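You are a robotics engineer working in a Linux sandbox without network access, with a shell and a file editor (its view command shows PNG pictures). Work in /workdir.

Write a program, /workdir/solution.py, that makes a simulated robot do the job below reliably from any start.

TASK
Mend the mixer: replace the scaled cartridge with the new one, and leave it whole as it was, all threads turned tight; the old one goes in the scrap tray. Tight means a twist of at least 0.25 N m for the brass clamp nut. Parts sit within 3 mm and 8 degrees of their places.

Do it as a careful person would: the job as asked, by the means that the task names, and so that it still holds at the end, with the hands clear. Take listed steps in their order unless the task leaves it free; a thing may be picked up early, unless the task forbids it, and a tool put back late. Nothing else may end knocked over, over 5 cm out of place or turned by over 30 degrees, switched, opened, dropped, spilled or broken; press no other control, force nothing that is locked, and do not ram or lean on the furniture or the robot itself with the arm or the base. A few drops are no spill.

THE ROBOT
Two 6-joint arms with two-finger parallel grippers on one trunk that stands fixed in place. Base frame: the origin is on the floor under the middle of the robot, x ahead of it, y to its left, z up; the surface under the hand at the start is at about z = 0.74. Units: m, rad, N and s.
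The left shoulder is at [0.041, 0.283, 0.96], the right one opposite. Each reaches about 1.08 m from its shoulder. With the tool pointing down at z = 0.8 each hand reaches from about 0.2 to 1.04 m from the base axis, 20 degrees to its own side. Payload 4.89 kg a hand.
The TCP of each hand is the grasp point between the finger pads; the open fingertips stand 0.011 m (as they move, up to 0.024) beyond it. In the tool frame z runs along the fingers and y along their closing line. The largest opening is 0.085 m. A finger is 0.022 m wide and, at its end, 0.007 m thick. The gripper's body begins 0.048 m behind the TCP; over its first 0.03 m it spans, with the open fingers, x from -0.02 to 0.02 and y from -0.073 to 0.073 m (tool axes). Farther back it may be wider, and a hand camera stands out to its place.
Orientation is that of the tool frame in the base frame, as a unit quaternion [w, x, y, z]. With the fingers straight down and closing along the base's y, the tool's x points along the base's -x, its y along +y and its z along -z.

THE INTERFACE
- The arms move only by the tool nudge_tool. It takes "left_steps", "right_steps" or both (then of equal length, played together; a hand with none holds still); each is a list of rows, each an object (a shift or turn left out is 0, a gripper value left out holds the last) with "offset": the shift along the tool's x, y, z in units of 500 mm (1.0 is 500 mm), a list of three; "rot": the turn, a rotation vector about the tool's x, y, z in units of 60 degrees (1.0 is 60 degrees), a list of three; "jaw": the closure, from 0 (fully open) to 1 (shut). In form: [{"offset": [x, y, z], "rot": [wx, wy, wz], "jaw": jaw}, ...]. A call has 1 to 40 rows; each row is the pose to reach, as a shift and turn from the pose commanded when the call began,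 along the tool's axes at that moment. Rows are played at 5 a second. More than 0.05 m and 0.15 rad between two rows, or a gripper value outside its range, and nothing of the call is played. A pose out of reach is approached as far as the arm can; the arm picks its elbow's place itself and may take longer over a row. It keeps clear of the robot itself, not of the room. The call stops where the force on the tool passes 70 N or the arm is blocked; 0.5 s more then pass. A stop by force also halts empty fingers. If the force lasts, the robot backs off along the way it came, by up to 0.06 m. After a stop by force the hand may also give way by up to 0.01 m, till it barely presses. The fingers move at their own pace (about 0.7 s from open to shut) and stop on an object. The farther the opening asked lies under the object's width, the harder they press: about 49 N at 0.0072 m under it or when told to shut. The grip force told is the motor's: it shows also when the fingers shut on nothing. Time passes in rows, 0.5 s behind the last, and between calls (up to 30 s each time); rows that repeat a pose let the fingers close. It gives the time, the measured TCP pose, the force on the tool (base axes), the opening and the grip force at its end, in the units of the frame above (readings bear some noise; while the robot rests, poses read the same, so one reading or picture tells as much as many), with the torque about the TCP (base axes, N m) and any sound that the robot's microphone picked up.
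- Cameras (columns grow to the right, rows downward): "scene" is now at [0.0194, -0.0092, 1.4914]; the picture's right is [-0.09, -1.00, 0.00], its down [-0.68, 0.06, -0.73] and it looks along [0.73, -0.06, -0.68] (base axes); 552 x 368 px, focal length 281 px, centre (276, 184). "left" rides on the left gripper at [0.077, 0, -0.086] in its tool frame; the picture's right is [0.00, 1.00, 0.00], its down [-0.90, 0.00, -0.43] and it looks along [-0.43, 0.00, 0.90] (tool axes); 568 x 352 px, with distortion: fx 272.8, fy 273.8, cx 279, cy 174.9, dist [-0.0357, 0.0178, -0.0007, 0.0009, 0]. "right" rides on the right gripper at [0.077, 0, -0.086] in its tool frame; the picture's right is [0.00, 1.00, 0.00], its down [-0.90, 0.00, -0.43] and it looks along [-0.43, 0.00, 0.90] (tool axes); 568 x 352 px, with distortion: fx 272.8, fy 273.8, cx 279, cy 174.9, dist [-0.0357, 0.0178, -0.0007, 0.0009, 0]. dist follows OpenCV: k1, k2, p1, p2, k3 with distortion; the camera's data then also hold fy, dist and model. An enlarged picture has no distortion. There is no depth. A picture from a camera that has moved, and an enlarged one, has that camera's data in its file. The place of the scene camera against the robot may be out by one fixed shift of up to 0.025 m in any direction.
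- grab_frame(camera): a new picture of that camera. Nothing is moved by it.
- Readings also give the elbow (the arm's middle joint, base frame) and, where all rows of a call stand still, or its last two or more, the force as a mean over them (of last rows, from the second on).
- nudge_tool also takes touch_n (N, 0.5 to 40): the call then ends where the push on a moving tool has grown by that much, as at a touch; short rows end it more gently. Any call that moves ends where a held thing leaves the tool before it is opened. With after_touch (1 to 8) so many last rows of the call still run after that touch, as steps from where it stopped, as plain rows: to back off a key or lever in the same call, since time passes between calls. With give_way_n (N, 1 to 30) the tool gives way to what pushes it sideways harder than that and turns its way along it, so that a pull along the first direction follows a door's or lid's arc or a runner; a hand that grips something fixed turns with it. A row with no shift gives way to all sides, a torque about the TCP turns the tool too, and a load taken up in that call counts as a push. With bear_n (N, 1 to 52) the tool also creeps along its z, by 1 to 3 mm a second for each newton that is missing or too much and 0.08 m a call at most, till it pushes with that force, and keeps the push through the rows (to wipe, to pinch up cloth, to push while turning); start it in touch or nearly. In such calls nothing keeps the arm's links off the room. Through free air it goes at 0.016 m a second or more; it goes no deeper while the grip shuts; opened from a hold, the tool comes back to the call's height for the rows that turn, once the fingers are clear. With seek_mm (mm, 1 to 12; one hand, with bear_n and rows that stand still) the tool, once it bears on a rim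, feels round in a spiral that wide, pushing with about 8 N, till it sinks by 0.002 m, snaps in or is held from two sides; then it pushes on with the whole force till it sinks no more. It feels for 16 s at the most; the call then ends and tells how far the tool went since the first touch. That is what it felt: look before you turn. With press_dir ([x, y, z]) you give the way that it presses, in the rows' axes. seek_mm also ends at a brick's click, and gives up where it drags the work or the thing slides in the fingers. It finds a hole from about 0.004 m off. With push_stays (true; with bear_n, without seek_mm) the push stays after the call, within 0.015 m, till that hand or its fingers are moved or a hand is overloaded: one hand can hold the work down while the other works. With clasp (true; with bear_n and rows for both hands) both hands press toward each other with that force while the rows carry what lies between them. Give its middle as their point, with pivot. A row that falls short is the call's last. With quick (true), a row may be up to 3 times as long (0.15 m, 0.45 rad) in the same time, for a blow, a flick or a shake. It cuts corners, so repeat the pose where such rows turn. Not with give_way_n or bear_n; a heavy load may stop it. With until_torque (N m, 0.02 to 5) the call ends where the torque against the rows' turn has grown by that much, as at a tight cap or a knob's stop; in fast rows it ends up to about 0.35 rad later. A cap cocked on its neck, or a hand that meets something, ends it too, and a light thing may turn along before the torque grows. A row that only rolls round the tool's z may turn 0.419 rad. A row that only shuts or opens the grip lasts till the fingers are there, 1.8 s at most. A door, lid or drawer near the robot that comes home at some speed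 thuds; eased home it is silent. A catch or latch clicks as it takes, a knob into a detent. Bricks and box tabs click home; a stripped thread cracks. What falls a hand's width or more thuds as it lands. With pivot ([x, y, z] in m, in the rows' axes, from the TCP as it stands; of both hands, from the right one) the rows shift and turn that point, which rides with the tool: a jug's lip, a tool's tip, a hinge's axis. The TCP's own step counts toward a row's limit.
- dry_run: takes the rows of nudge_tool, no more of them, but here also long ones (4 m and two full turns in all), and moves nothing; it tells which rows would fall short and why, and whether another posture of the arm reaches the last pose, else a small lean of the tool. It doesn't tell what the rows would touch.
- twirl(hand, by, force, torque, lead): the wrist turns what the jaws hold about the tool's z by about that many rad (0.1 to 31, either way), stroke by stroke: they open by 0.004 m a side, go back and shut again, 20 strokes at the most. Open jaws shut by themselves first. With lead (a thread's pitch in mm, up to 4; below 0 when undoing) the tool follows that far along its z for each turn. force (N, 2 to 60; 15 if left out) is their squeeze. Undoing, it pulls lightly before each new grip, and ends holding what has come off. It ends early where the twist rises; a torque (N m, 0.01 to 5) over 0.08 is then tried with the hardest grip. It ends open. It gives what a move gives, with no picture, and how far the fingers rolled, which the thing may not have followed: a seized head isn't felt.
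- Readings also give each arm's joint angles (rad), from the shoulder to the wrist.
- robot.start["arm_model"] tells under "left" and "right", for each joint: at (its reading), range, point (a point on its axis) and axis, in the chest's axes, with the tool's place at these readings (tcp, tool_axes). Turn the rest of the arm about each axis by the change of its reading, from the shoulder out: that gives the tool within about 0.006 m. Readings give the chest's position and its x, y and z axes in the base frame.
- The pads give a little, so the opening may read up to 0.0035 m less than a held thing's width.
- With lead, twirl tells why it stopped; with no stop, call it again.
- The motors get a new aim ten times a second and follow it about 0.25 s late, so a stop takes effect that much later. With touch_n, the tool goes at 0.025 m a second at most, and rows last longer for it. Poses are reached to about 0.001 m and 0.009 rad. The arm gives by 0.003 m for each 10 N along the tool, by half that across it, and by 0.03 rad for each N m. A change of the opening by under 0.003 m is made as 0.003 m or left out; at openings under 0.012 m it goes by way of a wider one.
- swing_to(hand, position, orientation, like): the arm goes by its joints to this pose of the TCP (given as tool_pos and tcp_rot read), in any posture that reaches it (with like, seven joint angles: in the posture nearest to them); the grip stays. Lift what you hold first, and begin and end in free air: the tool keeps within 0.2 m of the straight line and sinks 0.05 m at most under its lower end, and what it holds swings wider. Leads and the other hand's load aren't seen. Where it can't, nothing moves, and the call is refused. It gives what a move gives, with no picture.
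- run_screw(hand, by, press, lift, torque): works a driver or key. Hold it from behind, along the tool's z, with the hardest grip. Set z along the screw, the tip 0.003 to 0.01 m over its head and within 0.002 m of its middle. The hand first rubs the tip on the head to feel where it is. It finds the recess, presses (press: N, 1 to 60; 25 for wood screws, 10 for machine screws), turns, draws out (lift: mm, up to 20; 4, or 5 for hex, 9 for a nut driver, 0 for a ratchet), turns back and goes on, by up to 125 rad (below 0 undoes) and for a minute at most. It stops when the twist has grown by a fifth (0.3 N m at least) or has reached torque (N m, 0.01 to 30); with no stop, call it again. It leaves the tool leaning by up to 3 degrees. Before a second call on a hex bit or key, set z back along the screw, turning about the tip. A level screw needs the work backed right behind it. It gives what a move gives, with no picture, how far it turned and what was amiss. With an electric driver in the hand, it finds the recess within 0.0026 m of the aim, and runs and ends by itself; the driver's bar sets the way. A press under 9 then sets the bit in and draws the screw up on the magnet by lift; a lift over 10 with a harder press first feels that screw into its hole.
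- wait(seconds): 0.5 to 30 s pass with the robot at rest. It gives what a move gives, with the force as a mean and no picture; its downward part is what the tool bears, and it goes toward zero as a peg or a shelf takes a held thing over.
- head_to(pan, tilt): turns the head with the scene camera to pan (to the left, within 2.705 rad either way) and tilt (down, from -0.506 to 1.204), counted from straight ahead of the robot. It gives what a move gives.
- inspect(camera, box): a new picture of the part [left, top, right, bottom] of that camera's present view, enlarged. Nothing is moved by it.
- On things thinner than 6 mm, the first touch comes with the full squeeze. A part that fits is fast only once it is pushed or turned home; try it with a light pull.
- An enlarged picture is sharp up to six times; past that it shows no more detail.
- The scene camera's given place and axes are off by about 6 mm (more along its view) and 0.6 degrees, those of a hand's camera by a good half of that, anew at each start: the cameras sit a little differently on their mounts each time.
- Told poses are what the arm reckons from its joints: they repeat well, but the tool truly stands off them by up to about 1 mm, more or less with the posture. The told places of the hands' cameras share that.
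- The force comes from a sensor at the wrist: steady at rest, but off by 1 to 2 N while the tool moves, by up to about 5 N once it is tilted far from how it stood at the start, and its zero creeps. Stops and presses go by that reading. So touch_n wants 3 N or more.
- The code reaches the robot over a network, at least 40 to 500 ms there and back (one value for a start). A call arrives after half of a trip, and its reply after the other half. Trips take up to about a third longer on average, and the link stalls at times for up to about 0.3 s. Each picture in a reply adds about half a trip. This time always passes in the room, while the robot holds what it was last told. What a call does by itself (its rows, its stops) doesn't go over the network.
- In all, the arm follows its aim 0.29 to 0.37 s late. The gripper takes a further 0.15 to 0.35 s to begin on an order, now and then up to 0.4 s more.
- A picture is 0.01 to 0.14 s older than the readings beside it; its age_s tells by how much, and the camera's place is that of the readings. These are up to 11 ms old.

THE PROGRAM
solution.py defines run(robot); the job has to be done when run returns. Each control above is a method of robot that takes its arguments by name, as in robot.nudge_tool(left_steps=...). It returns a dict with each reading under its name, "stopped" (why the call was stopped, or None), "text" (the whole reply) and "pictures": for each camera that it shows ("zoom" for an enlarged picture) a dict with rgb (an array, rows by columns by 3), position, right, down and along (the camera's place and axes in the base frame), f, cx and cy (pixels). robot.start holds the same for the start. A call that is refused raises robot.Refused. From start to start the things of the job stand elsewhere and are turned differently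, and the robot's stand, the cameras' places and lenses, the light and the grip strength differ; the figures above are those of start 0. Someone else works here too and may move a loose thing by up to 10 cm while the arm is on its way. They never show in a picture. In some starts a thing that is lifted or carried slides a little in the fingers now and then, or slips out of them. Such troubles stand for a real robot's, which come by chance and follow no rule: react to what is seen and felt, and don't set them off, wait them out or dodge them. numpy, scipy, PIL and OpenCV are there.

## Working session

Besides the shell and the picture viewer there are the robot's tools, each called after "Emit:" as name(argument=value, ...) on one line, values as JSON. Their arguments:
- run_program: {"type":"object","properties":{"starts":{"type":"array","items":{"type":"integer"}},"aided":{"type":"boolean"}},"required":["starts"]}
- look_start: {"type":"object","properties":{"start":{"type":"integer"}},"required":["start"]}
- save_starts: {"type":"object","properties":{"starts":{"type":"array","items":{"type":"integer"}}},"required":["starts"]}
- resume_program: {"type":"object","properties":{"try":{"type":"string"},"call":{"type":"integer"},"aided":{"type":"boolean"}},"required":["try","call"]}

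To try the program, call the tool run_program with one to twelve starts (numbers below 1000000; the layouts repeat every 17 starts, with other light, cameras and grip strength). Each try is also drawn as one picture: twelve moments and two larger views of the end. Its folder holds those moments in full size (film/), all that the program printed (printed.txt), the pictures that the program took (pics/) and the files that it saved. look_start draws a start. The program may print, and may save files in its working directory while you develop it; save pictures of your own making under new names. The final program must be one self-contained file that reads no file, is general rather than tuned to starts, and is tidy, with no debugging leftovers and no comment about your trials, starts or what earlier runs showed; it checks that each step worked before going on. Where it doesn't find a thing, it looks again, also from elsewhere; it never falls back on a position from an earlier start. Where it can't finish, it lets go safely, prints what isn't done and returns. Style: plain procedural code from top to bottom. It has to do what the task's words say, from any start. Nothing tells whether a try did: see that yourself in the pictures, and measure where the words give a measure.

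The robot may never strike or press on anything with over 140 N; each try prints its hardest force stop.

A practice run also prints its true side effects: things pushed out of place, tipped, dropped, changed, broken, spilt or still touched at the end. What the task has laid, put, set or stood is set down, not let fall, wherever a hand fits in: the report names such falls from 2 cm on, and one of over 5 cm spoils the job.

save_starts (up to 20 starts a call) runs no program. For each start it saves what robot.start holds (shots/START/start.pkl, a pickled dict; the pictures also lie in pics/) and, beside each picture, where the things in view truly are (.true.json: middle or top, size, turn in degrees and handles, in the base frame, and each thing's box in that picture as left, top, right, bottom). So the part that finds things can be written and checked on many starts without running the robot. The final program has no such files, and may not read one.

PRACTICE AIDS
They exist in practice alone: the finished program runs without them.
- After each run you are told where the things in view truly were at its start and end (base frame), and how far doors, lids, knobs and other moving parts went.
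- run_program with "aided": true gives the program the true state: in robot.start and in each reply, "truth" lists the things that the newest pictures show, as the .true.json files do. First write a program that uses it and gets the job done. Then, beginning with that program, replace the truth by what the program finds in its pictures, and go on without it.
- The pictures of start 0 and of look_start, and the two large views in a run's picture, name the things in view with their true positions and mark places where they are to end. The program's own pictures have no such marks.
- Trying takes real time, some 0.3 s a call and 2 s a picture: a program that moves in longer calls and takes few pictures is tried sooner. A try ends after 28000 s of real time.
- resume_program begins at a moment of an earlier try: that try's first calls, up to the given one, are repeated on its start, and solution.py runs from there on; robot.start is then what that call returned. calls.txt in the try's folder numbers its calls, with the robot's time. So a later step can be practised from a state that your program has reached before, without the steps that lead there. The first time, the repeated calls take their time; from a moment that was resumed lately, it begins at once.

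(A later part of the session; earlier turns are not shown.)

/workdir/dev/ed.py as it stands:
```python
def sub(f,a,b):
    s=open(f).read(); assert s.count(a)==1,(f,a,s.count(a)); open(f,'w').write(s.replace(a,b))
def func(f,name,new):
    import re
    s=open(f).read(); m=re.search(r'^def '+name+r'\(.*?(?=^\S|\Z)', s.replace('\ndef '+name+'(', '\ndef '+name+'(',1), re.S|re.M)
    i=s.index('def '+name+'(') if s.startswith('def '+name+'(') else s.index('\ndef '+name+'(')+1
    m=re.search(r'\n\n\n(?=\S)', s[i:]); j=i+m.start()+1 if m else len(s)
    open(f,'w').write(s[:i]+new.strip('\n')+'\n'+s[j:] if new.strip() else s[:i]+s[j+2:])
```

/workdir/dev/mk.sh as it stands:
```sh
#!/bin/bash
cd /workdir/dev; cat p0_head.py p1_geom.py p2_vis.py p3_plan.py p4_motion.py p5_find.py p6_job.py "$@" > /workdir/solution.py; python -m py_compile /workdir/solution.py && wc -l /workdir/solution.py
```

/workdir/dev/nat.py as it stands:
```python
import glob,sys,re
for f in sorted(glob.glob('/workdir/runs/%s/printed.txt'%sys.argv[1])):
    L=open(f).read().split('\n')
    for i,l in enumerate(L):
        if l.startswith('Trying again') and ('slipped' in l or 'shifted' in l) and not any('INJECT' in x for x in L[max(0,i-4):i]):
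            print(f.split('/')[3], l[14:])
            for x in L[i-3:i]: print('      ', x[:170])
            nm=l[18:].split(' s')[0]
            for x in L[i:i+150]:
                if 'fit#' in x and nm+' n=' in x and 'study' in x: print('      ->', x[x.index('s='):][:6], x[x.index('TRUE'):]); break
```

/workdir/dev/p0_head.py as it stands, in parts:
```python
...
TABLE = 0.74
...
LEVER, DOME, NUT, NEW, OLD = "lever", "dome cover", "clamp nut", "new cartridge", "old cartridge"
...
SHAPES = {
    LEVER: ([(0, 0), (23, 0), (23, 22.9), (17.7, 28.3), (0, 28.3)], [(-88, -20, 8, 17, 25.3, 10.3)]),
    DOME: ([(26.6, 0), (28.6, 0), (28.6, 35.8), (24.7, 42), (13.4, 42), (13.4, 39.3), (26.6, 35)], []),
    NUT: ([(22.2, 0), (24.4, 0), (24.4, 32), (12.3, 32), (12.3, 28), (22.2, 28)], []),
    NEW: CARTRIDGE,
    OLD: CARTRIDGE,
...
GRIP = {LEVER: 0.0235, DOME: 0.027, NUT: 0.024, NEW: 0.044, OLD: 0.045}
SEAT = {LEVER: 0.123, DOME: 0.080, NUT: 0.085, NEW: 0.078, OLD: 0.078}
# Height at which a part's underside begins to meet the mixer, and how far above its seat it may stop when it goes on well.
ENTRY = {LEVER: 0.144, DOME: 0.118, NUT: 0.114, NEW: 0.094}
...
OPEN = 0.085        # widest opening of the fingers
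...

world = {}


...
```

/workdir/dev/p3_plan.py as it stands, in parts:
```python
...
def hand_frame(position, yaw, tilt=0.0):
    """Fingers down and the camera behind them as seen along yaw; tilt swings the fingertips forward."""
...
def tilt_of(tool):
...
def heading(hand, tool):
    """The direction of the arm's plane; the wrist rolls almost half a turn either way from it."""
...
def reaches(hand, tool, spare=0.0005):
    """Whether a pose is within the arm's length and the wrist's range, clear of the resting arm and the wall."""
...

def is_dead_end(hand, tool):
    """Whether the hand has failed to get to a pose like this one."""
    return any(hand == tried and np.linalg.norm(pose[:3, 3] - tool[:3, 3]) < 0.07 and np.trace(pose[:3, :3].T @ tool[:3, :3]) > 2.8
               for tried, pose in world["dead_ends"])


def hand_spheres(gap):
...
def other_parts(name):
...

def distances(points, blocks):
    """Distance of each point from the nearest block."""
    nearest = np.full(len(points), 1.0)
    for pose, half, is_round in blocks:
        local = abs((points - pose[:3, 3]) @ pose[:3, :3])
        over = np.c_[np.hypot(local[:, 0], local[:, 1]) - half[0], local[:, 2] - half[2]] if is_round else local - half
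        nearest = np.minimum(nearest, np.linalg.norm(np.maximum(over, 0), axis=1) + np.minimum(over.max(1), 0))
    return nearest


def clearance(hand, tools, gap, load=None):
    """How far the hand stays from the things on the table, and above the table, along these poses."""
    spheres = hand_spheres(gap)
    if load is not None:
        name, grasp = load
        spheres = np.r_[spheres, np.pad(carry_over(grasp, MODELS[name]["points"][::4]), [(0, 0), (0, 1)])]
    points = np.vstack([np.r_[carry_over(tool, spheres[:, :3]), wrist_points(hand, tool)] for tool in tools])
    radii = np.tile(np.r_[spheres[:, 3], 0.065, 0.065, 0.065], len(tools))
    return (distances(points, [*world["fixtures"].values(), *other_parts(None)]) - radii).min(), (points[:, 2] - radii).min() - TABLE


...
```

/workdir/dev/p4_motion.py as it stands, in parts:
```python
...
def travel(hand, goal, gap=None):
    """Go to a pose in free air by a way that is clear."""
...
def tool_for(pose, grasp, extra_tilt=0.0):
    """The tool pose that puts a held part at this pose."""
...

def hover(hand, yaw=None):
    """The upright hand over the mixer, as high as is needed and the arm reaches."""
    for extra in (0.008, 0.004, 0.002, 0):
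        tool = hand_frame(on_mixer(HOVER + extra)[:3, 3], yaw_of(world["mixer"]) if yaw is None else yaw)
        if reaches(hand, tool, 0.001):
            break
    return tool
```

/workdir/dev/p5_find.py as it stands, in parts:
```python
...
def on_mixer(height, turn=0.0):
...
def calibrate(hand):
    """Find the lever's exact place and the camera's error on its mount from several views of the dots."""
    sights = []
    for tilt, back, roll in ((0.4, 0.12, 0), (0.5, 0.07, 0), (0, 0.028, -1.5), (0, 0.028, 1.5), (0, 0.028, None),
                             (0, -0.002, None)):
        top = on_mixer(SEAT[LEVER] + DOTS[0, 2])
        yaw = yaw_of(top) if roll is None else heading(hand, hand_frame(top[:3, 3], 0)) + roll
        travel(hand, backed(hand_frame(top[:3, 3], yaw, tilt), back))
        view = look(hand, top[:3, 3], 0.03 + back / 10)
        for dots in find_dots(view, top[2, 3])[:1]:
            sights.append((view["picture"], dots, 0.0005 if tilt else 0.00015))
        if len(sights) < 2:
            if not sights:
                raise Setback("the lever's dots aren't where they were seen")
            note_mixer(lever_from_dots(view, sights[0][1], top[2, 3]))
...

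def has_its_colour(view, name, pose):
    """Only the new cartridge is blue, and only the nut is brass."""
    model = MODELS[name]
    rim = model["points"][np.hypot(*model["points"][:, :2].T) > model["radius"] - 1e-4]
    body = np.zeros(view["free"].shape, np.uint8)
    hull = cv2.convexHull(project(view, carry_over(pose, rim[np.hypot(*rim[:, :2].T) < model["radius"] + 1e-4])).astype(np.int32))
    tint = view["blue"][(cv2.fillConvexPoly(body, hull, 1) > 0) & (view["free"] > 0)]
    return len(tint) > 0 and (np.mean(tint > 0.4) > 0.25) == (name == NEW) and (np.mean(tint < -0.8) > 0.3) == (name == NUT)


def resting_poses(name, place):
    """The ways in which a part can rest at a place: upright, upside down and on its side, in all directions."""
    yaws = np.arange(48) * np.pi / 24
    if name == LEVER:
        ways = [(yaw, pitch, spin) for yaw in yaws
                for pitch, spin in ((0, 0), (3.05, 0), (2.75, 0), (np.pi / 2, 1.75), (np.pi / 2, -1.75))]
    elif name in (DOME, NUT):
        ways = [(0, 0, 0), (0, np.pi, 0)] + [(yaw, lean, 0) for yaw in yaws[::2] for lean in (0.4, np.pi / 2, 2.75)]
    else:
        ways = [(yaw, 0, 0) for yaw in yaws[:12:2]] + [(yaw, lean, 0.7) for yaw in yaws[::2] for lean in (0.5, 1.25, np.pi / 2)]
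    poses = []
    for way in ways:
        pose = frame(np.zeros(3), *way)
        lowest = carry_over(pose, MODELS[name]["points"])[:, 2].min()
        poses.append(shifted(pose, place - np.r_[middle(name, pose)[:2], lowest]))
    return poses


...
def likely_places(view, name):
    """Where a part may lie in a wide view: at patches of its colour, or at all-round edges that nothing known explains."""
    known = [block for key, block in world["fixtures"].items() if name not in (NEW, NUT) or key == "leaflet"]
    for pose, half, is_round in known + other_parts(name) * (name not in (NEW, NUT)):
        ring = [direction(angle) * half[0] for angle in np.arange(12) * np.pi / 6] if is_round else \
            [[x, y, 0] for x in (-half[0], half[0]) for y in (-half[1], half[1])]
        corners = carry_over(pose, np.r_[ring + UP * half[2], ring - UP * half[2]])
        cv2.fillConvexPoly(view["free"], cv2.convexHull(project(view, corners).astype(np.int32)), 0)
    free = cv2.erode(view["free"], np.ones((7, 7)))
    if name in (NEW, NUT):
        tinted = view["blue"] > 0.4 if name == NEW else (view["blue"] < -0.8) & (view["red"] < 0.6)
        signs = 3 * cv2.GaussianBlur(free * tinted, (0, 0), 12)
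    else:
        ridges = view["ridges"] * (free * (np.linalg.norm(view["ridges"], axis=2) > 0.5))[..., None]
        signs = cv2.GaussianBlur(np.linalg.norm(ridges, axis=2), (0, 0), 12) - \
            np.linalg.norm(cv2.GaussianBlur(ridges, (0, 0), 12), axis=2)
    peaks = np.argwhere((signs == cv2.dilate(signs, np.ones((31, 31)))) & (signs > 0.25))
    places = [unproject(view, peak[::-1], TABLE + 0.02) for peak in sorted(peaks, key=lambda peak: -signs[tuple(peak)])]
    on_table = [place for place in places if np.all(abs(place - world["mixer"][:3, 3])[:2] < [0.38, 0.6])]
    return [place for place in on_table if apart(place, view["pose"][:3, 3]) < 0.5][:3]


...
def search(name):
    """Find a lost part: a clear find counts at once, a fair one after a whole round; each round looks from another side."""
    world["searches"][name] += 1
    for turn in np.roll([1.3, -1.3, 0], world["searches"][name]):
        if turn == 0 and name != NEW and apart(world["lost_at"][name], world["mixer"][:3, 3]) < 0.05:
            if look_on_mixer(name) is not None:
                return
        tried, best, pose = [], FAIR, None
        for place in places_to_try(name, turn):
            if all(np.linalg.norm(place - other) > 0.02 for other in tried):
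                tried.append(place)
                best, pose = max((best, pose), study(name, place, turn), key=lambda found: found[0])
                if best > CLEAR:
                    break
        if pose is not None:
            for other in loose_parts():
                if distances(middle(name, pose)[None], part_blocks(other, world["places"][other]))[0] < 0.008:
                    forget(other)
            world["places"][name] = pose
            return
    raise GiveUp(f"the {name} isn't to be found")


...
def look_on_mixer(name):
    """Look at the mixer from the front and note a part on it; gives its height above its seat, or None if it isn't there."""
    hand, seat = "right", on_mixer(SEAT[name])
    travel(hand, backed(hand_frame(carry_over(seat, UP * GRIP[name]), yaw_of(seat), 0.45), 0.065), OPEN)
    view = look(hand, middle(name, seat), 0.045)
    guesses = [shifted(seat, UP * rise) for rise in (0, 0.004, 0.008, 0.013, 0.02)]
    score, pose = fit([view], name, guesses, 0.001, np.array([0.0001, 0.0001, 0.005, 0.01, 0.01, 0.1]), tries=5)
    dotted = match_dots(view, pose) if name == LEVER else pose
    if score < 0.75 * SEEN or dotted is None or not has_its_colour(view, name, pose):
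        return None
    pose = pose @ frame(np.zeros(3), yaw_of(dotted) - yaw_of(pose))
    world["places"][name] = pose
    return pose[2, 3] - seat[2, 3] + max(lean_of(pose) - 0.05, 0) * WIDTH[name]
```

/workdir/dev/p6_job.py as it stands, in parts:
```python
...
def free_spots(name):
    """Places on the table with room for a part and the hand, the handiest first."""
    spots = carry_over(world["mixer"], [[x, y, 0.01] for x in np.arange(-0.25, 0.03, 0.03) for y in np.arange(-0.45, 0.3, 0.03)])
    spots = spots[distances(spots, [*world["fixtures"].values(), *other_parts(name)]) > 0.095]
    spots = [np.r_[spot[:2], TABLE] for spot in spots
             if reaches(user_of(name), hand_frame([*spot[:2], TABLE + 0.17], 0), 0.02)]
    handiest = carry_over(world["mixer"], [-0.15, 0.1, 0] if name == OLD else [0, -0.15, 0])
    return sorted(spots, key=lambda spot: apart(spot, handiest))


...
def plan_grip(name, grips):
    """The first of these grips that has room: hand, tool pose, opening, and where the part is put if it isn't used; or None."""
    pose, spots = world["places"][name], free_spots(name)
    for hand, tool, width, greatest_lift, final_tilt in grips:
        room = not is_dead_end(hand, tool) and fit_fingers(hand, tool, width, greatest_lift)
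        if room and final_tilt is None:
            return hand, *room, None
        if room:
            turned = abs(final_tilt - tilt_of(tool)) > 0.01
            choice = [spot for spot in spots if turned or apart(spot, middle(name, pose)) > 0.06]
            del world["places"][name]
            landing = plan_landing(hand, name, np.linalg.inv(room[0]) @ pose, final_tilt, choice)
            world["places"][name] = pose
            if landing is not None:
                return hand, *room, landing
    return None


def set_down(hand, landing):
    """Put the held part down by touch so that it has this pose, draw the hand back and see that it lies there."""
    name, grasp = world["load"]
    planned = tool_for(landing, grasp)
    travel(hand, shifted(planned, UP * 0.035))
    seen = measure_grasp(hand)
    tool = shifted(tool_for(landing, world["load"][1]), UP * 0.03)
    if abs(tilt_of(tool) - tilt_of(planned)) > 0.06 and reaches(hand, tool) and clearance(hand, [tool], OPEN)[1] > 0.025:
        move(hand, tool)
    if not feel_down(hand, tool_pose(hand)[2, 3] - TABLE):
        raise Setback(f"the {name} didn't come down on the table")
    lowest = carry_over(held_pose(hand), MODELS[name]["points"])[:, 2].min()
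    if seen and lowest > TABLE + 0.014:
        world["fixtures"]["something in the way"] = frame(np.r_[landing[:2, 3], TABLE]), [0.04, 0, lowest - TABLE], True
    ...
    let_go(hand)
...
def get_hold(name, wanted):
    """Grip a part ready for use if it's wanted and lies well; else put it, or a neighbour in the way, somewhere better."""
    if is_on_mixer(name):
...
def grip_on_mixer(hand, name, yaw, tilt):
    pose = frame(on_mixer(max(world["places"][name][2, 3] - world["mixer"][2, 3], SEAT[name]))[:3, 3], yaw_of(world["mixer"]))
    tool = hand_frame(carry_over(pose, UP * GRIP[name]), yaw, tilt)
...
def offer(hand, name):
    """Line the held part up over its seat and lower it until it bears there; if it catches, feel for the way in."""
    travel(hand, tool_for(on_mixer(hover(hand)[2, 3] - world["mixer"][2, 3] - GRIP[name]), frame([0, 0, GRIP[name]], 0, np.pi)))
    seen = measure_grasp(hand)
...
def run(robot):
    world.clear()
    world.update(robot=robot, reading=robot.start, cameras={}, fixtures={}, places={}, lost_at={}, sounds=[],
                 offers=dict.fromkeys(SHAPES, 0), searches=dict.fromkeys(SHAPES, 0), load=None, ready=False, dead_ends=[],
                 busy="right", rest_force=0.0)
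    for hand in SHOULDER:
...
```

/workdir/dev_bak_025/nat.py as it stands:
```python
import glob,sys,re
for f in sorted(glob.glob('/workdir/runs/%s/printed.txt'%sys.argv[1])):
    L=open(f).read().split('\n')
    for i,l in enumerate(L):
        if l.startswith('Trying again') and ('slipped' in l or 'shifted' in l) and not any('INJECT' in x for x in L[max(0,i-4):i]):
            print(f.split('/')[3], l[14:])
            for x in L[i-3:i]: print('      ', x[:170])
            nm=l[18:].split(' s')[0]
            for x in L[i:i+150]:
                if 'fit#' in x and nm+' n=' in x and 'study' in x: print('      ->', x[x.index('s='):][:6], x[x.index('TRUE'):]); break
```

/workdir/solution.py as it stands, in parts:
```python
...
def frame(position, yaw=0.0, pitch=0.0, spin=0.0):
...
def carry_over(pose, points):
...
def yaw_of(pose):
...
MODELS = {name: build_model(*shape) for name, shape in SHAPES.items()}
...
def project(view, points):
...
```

```bash
cd /workdir && cat dev/inj.py dev/cfg.py; python dev/nat.py '025*' 2>&1 | tail -20
```

```text
# ================= drop injection (development only)
_I = dict(rng=None, n=0)
_nudge0 = _Proxy.nudge_tool
def _nudge(s, **k):
    if _I['rng'] is None: _I['rng'] = np.random.default_rng(int(abs(np.array(s.start['right_tool_pos']) @ [1e4, 1e6, 1e8])) + SALT)
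    rng = _I['rng']; h = 'left' if 'left_steps' in k else 'right'; rows = k[h + '_steps']; tag = _stack()
    far = np.linalg.norm(rows[-1]['offset'][:2]) > 0.1 and tool_pose(h)[2, 3] > 0.83
    over = 'move<offer' in tag and 'settle' not in tag and 'feel' not in tag or 'move<take_off' in tag
    p = 0 if not world['load'] or _I['n'] >= MAXD or len(k) > 1 else P_FAR.get(world['load'][0], 0) * far + P_OVER.get(world['load'][0], 0) * over
    if rng.random() >= p: return _nudge0(s, **k)
    _I['n'] += 1; n = int(rng.integers(1, len(rows) + 1)); name = world['load'][0]
    pitch = rng.choice([0, rng.uniform(-0.7, 0.4), rng.uniform(-0.9, -0.3)]) if far else rng.uniform(-0.15, 0.15)
    if name == LEVER and not far: pitch = rng.uniform(-0.3, 0.1)
    rows = [dict(r) for r in rows]; m = int(abs(pitch) / 0.1) + 1
    R0 = Rotation.from_rotvec(np.array(rows[n - 1]['rot']) * np.pi / 3)
    out = rows[:n] + [dict(offset=rows[n - 1]['offset'], rot=((R0 * Rotation.from_rotvec([0, -pitch * j / m, 0])).as_rotvec() * 3 / np.pi).tolist()) for j in range(1, m + 1)]
    out += [dict(out[-1], jaw=0.0)] * 8
    print(f'     INJECT {name} far={far} pitch={pitch:.2f}')
    r = _nudge0(s, **{h + '_steps': out[:40]})
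    if not far: r = _nudge0(s, **{h + '_steps': [dict(offset=[0, 0, -0.01 * j], rot=[0, 0, 0]) for j in range(1, 3)]})
    return dict(r, stopped='the held thing left the tool')
_Proxy.nudge_tool = _nudge
SALT = 5; MAXD = 2; P_FAR = {}; P_OVER = {LEVER: 0.2, DOME: 0.2, NUT: 0.2, NEW: 0.5, OLD: 0.6}
025_start63 the dome cover slipped out of the fingers
       #246 [388] close_on<get_hold<fetch r [ 0.7388 -0.29    0.7678] y-0.2 t0.1 F[0.1, 0.3, 2.5] Tz0.05 w0.0585  
       #247 [390] move<travel<offer r [ 0.7382 -0.2901  0.8796] y-0.2 t0.3 F[-0.4, -0.3, -0.5] Tz0.0 w0.0423  the held thing left the tool 
       #248 [392] note_slip<play<move r [ 0.7382 -0.2901  0.8795] y-0.2 t0.3 F[0.1, 0.3, -1.2] Tz0.0 w0.0  
      -> s=0.56 TRUE [0.725, -0.292, 0.761] z0=0.74 yaw=-30 tilt=0
025_start64 the lever slipped out of the fingers
       #61 [70] move<take_off<get_hold r [ 0.851  -0.0905  0.9304] y0.2 t0.1 F[-0.2, 0.3, -1.0] Tz-0.01 w0.0459  
       #62 [73] move<travel<set_down r [ 0.8437 -0.2432  0.9148] y-0.7 t0.1 F[0.2, 0.0, 0.0] Tz-0.02 w0.0232  the held thing left the tool 
       #63 [74] note_slip<play<move r [ 0.8436 -0.2433  0.9147] y-0.7 t0.1 F[0.1, 0.0, 0.2] Tz-0.01 w0.0  
      -> s=0.73 TRUE [1.016, -0.315, 0.754] z0=0.731 yaw=4 tilt=175
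```

```bash
cd /workdir/dev && python - <<'E'
from ed import *
sub('p0_head.py',"# Height at which a part's underside begins to meet the mixer, and how far above its seat it may stop when it goes on well.",
 "# Height at which a part's underside begins to meet the mixer, and how far above its seat it may first bear.")
sub('p0_head.py',"world = {}\n","world = {}          # the robot, its last reading, and all that has been found out\n")
func('p3_plan.py','is_dead_end','''
def is_dead_end(hand, tool):
    """Whether the hand has failed to get to a pose like this one."""
    offsets = [np.linalg.inv(pose) @ tool for tried, pose in world["dead_ends"] if tried == hand]
    return any(np.linalg.norm(offset[:3, 3]) < 0.07 and np.trace(offset[:3, :3]) > 2.8 for offset in offsets)
''')
sub('p3_plan.py','''    return (distances(points, [*world["fixtures"].values(), *other_parts(None)]) - radii).min(), (points[:, 2] - radii).min() - TABLE''',
'''    return (distances(points, obstacles()) - radii).min(), (points[:, 2] - radii).min() - TABLE''')
sub('p3_plan.py','''def distances(points, blocks):''','''def obstacles(without=None):
    return [*world["fixtures"].values(), *other_parts(without)]


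def distances(points, blocks):''')
sub('p6_job.py','''    spots = carry_over(world["mixer"], [[x, y, 0.01] for x in np.arange(-0.25, 0.03, 0.03) for y in np.arange(-0.45, 0.3, 0.03)])
    spots = spots[distances(spots, [*world["fixtures"].values(), *other_parts(name)]) > 0.095]''',
'''    grid = [[x, y, 0.01] for x in np.arange(-0.25, 0.03, 0.03) for y in np.arange(-0.45, 0.3, 0.03)]
    spots = carry_over(world["mixer"], grid)
    spots = spots[distances(spots, obstacles(name)) > 0.095]''')
func('p5_find.py','has_its_colour','''
def has_its_colour(view, name, pose):
    """Only the new cartridge is blue, and only the nut is brass."""
    model = MODELS[name]
    rim = model["points"][abs(np.hypot(*model["points"][:, :2].T) - model["radius"]) < 1e-4]
    hull = cv2.convexHull(project(view, carry_over(pose, rim)).astype(np.int32))
    body = cv2.fillConvexPoly(np.zeros(view["free"].shape, np.uint8), hull, 1)
    tint = view["blue"][(body > 0) & (view["free"] > 0)]
    if not len(tint):
        return False
    return (np.mean(tint > 0.4) > 0.25) == (name == NEW) and (np.mean(tint < -0.8) > 0.3) == (name == NUT)
''')
sub('p5_find.py','''        ways = [(yaw, 0, 0) for yaw in yaws[:12:2]] + [(yaw, lean, 0.7) for yaw in yaws[::2] for lean in (0.5, 1.25, np.pi / 2)]''',
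'''        ways = [(yaw, 0, 0) for yaw in yaws[:12:2]]
        ways += [(yaw, lean, 0.7) for yaw in yaws[::2] for lean in (0.5, 1.25, np.pi / 2)]''')
sub('p5_find.py','"""Where a part may lie in a wide view: at patches of its colour, or at all-round edges that nothing known explains."""',
 '"""Where a part may lie in a wide view: at patches of its colour, or at edges that nothing known explains."""')
sub('p5_find.py','"""Find a lost part: a clear find counts at once, a fair one after a whole round; each round looks from another side."""',
 '"""Find a lost part, in rounds from different sides; a clear find counts at once, a fair one after its round."""')
sub('p5_find.py','''"""Look at the mixer from the front and note a part on it; gives its height above its seat, or None if it isn't there."""''',
 '''"""Look at a part on the mixer from the front; gives its height above its seat, or None if it isn't there."""''')
sub('p5_find.py','''    for tilt, back, roll in (''','''    for tilt, back, turn in (''')
sub('p5_find.py','''yaw_of(top) if roll is None else heading(hand, hand_frame(top[:3, 3], 0)) + roll''','''yaw_of(top) if turn is None else heading(hand, hand_frame(top[:3, 3], 0)) + turn''')
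sub('p6_job.py','''"""The first of these grips that has room: hand, tool pose, opening, and where the part is put if it isn't used; or None."""''',
 '''"""The first grip that has room: hand, tool pose, opening, and where the part is put if it isn't used; or None."""''')
sub('p6_job.py','''    if abs(tilt_of(tool) - tilt_of(planned)) > 0.06 and reaches(hand, tool) and clearance(hand, [tool], OPEN)[1] > 0.025:''',
'''    has_slid = abs(tilt_of(tool) - tilt_of(planned)) > 0.06
    if has_slid and reaches(hand, tool) and clearance(hand, [tool], OPEN)[1] > 0.025:''')
sub('p6_job.py','''"""Grip a part ready for use if it's wanted and lies well; else put it, or a neighbour in the way, somewhere better."""''',
 '''"""Grip a wanted part for use if it lies well; else put it, or a neighbour in the way, somewhere better."""''')
sub('p6_job.py','''    pose = frame(on_mixer(max(world["places"][name][2, 3] - world["mixer"][2, 3], SEAT[name]))[:3, 3], yaw_of(world["mixer"]))''',
'''    pose = on_mixer(max(world["places"][name][2, 3] - world["mixer"][2, 3], SEAT[name]))''')
sub('p6_job.py','''    travel(hand, tool_for(on_mixer(hover(hand)[2, 3] - world["mixer"][2, 3] - GRIP[name]), frame([0, 0, GRIP[name]], 0, np.pi)))''',
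'''    travel(hand, hover(hand))''')
sub('p6_job.py','''    world.update(robot=robot, reading=robot.start, cameras={}, fixtures={}, places={}, lost_at={}, sounds=[],
                 offers=dict.fromkeys(SHAPES, 0), searches=dict.fromkeys(SHAPES, 0), load=None, ready=False, dead_ends=[],
                 busy="right", rest_force=0.0)''','''    world.update(robot=robot, reading=robot.start, cameras={}, fixtures={}, places={}, lost_at={}, sounds=[],
                 offers=dict.fromkeys(SHAPES, 0), searches=dict.fromkeys(SHAPES, 0), dead_ends=[],
                 load=None, ready=False, busy="right", rest_force=0.0)''')
sub('p4_motion.py','''def hover(hand, yaw=None):''','''def hover(hand):''')
sub('p4_motion.py','''yaw_of(world["mixer"]) if yaw is None else yaw)''','''yaw_of(world["mixer"]))''')
E
grep -n "hover(hand," p*.py; awk 'length>120 {print FILENAME":"FNR": "length": "$0}' p*.py
cd /workdir && dev/mk.sh && python - <<'E'
import sys; sys.path.insert(0,'/workdir')
from solution import *
import numpy as np
world['mixer']=frame([0.8,-0.04,0.7399],0.003)
for name in (LEVER,DOME,NUT,NEW):
    h=hover('right')
    a=tool_for(on_mixer(h[2,3]-world["mixer"][2, 3] - GRIP[name]), frame([0, 0, GRIP[name]], 0, np.pi))
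    print(np.abs(a-h).max())
E
grep -n -B3 -A1 '^# -----' solution.py | head -80
```

```text
1470 /workdir/solution.py
0.0
0.0
0.0
0.0
61-    """The job can't be finished."""
62-
63-
64:# ---------------------------------------------------------------- geometry
65-
--
106-    return np.hypot(a[0] - b[0], a[1] - b[1])
107-
108-
109:# ---------------------------------------------------------------- part models
110-
--
162-    return carry_over(pose, points[seen]), tangents[seen] @ pose[:3, :3].T
163-
164-
165:# ---------------------------------------------------------------- pictures
166-
--
310-    return [np.array([red, blue]) for red, p in spots[0] for blue, q in spots[1] if 0.0085 < apart(p, q) < 0.016]
311-
312-
313:# ---------------------------------------------------------------- reach and room
314-
--
438-                return [a, b, goal]
439-    return []
440-
441:# ---------------------------------------------------------------- moving
442-
--
611-    return tool
612-
613-
614:# ---------------------------------------------------------------- finding things
615-
--
965-    world["places"][name] = pose
966-    return pose[2, 3] - seat[2, 3] + max(lean_of(pose) - 0.05, 0) * WIDTH[name]
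967-
968:# ---------------------------------------------------------------- loose parts
969-
--
1187-        raise GiveUp(f"there is no room for the {name} on the table")
1188-
1189-
1190:# ---------------------------------------------------------------- stripping the mixer
1191-
--
1281-    world["lost_at"].pop(OLD, None)
1282-
1283-
1284:# ---------------------------------------------------------------- building it up
1285-
--
1394-        raise Setback("the clamp nut didn't come tight on its seat")
1395-
1396-
1397:# ---------------------------------------------------------------- the job
1398-
```

```bash
cd /workdir/dev && echo >> p3_plan.py && echo >> p5_find.py && echo "SALT = 6; MAXD = 1; P_FAR = {NEW: 0.3, OLD: 0.4}; P_OVER = {NEW: 0.4, OLD: 0.4, LEVER: 0.05, DOME: 0.05, NUT: 0.05}" > cfg.py && cd .. && dev/mk.sh dbg.py inj.py cfg.py
```

```text
1549 /workdir/solution.py
```

Emit:
run_program(starts=[75,76,77,78,79,80,81,82,83,84,85,86], aided=true)

```text
start 75: the program ran to its end; ended at 676 s after 403 calls; force stops 0; side effects: none; picture: runs/026_start75/film.png
truly, at the start (base frame, m): new cartridge middle [0.735, -0.115, 0.773], turned 91.0 degrees; dome cover middle [0.85, 0.01, 0.841], turned -90.0 degrees; tap lever middle [0.818, 0.01, 0.881], turned -90.0 degrees; scrap tray top [0.877, 0.222, 0.744], turned -97.0 degrees
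truly, at the end (base frame, m): new cartridge middle [0.849, 0.01, 0.851], turned -90.0 degrees; dome cover middle [0.85, 0.01, 0.841], turned -93.0 degrees; tap lever middle [0.818, 0.01, 0.881], turned -90.0 degrees; scaled cartridge middle [0.861, 0.211, 0.76], turned -54.0 degrees; scrap tray top [0.877, 0.222, 0.744], turned -97.0 degrees

start 76: the program ran to its end; ended at 649 s after 381 calls; force stops 0; side effects: none; picture: runs/026_start76/film.png
truly, at the start (base frame, m): new cartridge middle [0.758, -0.286, 0.773], turned 164.0 degrees; dome cover middle [0.8, -0.09, 0.841], turned -90.0 degrees; tap lever middle [0.768, -0.09, 0.881], turned -90.0 degrees; scrap tray top [0.798, 0.222, 0.744], turned -55.0 degrees
truly, at the end (base frame, m): new cartridge middle [0.799, -0.09, 0.851], turned -89.0 degrees; dome cover middle [0.8, -0.09, 0.841], turned -86.0 degrees; tap lever middle [0.768, -0.09, 0.881], turned -90.0 degrees; scaled cartridge middle [0.794, 0.221, 0.777], turned -65.0 degrees; scrap tray top [0.798, 0.222, 0.744], turned -55.0 degrees

start 77: the program ran to its end; ended at 802 s after 629 calls; force stops 0; side effects: none; picture: runs/026_start77/film.png
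truly, at the start (base frame, m): new cartridge middle [0.715, -0.151, 0.773], turned 72.0 degrees; dome cover middle [0.75, 0.01, 0.841], turned -90.0 degrees; tap lever middle [0.718, 0.01, 0.881], turned -90.0 degrees; scrap tray top [0.627, 0.197, 0.744], turned -124.0 degrees; scrap tray middle [0.627, 0.197, 0.751], turned -124.0 degrees
truly, at the end (base frame, m): new cartridge middle [0.671, -0.103, 0.773], turned 74.0 degrees; brass clamp nut middle [0.59, -0.139, 0.756], turned -92.0 degrees; dome cover middle [0.709, -0.289, 0.761], turned -90.0 degrees; tap lever middle [0.881, -0.242, 0.758], turned -178.0 degrees; scaled cartridge middle [0.765, 0.002, 0.853], turned -98.0 degrees; scrap tray top [0.627, 0.197, 0.744], turned -124.0 degrees; scrap tray middle [0.627, 0.197, 0.751], turned -124.0 degrees

start 78: the program ran to its end; ended at 488 s after 305 calls; force stops 18, the hardest at 111 N; side effects: mixer body is still touched; picture: runs/026_start78/film.png
truly, at the start (base frame, m): new cartridge middle [0.817, -0.264, 0.773], turned -15.0 degrees; dome cover middle [0.8, -0.04, 0.841], turned -90.0 degrees; tap lever middle [0.768, -0.04, 0.881], turned -90.0 degrees; scrap tray top [0.702, 0.153, 0.744], turned -84.0 degrees; scrap tray middle [0.702, 0.153, 0.751], turned -84.0 degrees
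truly, at the end (base frame, m): new cartridge middle [0.817, -0.264, 0.773], turned -15.0 degrees; brass clamp nut middle [0.58, -0.13, 0.756], turned -87.0 degrees; dome cover middle [0.73, -0.34, 0.761], turned -95.0 degrees; tap lever middle [0.668, -0.224, 0.759], turned -84.0 degrees; scaled cartridge middle [0.666, -0.038, 0.756], turned -93.0 degrees; scrap tray top [0.704, 0.157, 0.744], turned -82.0 degrees; scrap tray middle [0.704, 0.157, 0.751], turned -82.0 degrees; leaflet middle [1.029, -0.137, 0.873], turned -93.0 degrees

start 79: the program ran to its end; ended at 652 s after 406 calls; force stops 0; side effects: none; picture: runs/026_start79/film.png
truly, at the start (base frame, m): new cartridge middle [0.696, -0.276, 0.773], turned -131.0 degrees; dome cover middle [0.75, -0.09, 0.841], turned -90.0 degrees; tap lever middle [0.718, -0.09, 0.881], turned -90.0 degrees; scrap tray top [0.72, 0.217, 0.744], turned -87.0 degrees; scrap tray middle [0.72, 0.217, 0.751], turned -87.0 degrees
truly, at the end (base frame, m): new cartridge middle [0.748, -0.09, 0.851], turned -90.0 degrees; dome cover middle [0.75, -0.09, 0.841], turned -84.0 degrees; tap lever middle [0.718, -0.09, 0.881], turned -90.0 degrees; scaled cartridge middle [0.708, 0.231, 0.76], turned -142.0 degrees; scrap tray top [0.72, 0.217, 0.744], turned -87.0 degrees; scrap tray middle [0.72, 0.217, 0.751], turned -87.0 degrees

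start 80: the program ran to its end; ended at 692 s after 439 calls; force stops 0; side effects: none; picture: runs/026_start80/film.png
truly, at the start (base frame, m): new cartridge middle [0.739, -0.169, 0.773], turned -18.0 degrees; dome cover middle [0.75, 0.01, 0.841], turned -90.0 degrees; tap lever middle [0.718, 0.01, 0.881], turned -90.0 degrees; scrap tray top [0.741, 0.262, 0.744], turned -66.0 degrees
truly, at the end (base frame, m): new cartridge middle [0.748, 0.01, 0.851], turned -89.0 degrees; dome cover middle [0.75, 0.01, 0.841], turned 51.0 degrees; tap lever middle [0.718, 0.01, 0.881], turned -90.0 degrees; scaled cartridge middle [0.738, 0.26, 0.777], turned -70.0 degrees; scrap tray top [0.741, 0.262, 0.744], turned -66.0 degrees; scrap tray middle [0.741, 0.262, 0.751], turned -66.0 degrees

start 81: the program ran to its end; ended at 669 s after 412 calls; force stops 0; side effects: none; picture: runs/026_start81/film.png
truly, at the start (base frame, m): new cartridge middle [0.985, -0.091, 0.773], turned 158.0 degrees; dome cover middle [0.85, -0.09, 0.841], turned -90.0 degrees; tap lever middle [0.818, -0.09, 0.881], turned -90.0 degrees; scrap tray top [0.879, 0.154, 0.744], turned -124.0 degrees
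truly, at the end (base frame, m): new cartridge middle [0.985, -0.091, 0.773], turned 158.0 degrees; brass clamp nut middle [0.84, -0.42, 0.756], turned -110.0 degrees; dome cover middle [0.69, -0.21, 0.761], turned -83.0 degrees; tap lever middle [0.808, -0.3, 0.759], turned -90.0 degrees; scaled cartridge middle [0.837, -0.085, 0.846], turned -172.0 degrees; scrap tray top [0.879, 0.154, 0.744], turned -124.0 degrees

start 82: the program ran to its end; ended at 695 s after 424 calls; force stops 0; side effects: none; picture: runs/026_start82/film.png
truly, at the start (base frame, m): new cartridge middle [0.809, -0.215, 0.773], turned 140.0 degrees; dome cover middle [0.8, -0.04, 0.841], turned -90.0 degrees; tap lever middle [0.768, -0.04, 0.881], turned -90.0 degrees; scrap tray top [0.894, 0.251, 0.744], turned -86.0 degrees
truly, at the end (base frame, m): new cartridge middle [0.799, -0.04, 0.851], turned -90.0 degrees; dome cover middle [0.8, -0.04, 0.841], turned -92.0 degrees; tap lever middle [0.768, -0.04, 0.881], turned -90.0 degrees; scaled cartridge middle [0.881, 0.261, 0.762], turned 45.0 degrees; scrap tray top [0.894, 0.251, 0.744], turned -86.0 degrees

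start 83: the program ran to its end; ended at 665 s after 432 calls; force stops 0; side effects: none; picture: runs/026_start83/film.png
truly, at the start (base frame, m): new cartridge middle [0.735, -0.067, 0.773], turned 84.0 degrees; dome cover middle [0.65, -0.09, 0.841], turned -90.0 degrees; tap lever middle [0.618, -0.09, 0.881], turned -90.0 degrees; scrap tray top [0.607, 0.146, 0.744], turned -79.0 degrees; scrap tray middle [0.607, 0.146, 0.751], turned -79.0 degrees
truly, at the end (base frame, m): new cartridge middle [0.648, -0.09, 0.851], turned -90.0 degrees; dome cover middle [0.65, -0.09, 0.841], turned -91.0 degrees; tap lever middle [0.618, -0.09, 0.881], turned -90.0 degrees; scaled cartridge middle [0.606, 0.142, 0.777], turned -73.0 degrees; scrap tray top [0.607, 0.146, 0.744], turned -79.0 degrees; scrap tray middle [0.607, 0.146, 0.751], turned -79.0 degrees

start 84: the program ran to its end; ended at 549 s after 366 calls; force stops 0; side effects: none; picture: runs/026_start84/film.png
truly, at the start (base frame, m): new cartridge middle [0.845, -0.176, 0.773], turned -133.0 degrees; dome cover middle [0.8, -0.04, 0.841], turned -90.0 degrees; tap lever middle [0.768, -0.04, 0.881], turned -90.0 degrees; scrap tray top [0.781, 0.227, 0.744], turned -109.0 degrees; scrap tray middle [0.781, 0.227, 0.751], turned -109.0 degrees
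truly, at the end (base frame, m): new cartridge middle [0.798, -0.04, 0.851], turned -90.0 degrees; dome cover middle [0.8, -0.04, 0.841], turned -91.0 degrees; tap lever middle [0.768, -0.04, 0.881], turned -91.0 degrees; scaled cartridge middle [0.774, 0.227, 0.777], turned -72.0 degrees; scrap tray top [0.781, 0.227, 0.744], turned -109.0 degrees

start 85: the program ran to its end; ended at 646 s after 369 calls; force stops 0; side effects: none; picture: runs/026_start85/film.png
truly, at the start (base frame, m): new cartridge middle [0.657, -0.191, 0.773], turned 171.0 degrees; dome cover middle [0.8, -0.09, 0.841], turned -90.0 degrees; tap lever middle [0.768, -0.09, 0.881], turned -90.0 degrees; scrap tray top [0.792, 0.143, 0.744], turned -101.0 degrees
truly, at the end (base frame, m): new cartridge middle [0.799, -0.09, 0.851], turned -90.0 degrees; dome cover middle [0.8, -0.09, 0.841], turned -85.0 degrees; tap lever middle [0.768, -0.091, 0.881], turned -89.0 degrees; scaled cartridge middle [0.787, 0.144, 0.777], turned -73.0 degrees; scrap tray top [0.792, 0.143, 0.744], turned -101.0 degrees

start 86: the program ran to its end; ended at 669 s after 351 calls; force stops 0; side effects: none; picture: runs/026_start86/film.png
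truly, at the start (base frame, m): new cartridge middle [0.765, -0.23, 0.773], turned 76.0 degrees; dome cover middle [0.7, -0.04, 0.841], turned -90.0 degrees; tap lever middle [0.668, -0.04, 0.881], turned -90.0 degrees; scrap tray top [0.76, 0.235, 0.744], turned -73.0 degrees; scrap tray middle [0.76, 0.235, 0.751], turned -73.0 degrees
truly, at the end (base frame, m): new cartridge middle [0.699, -0.04, 0.851], turned -90.0 degrees; dome cover middle [0.7, -0.04, 0.841], turned -95.0 degrees; tap lever middle [0.668, -0.04, 0.881], turned -90.0 degrees; scaled cartridge middle [0.755, 0.232, 0.777], turned -69.0 degrees; scrap tray top [0.76, 0.235, 0.744], turned -73.0 degrees; scrap tray middle [0.76, 0.235, 0.751], turned -73.0 degrees
```

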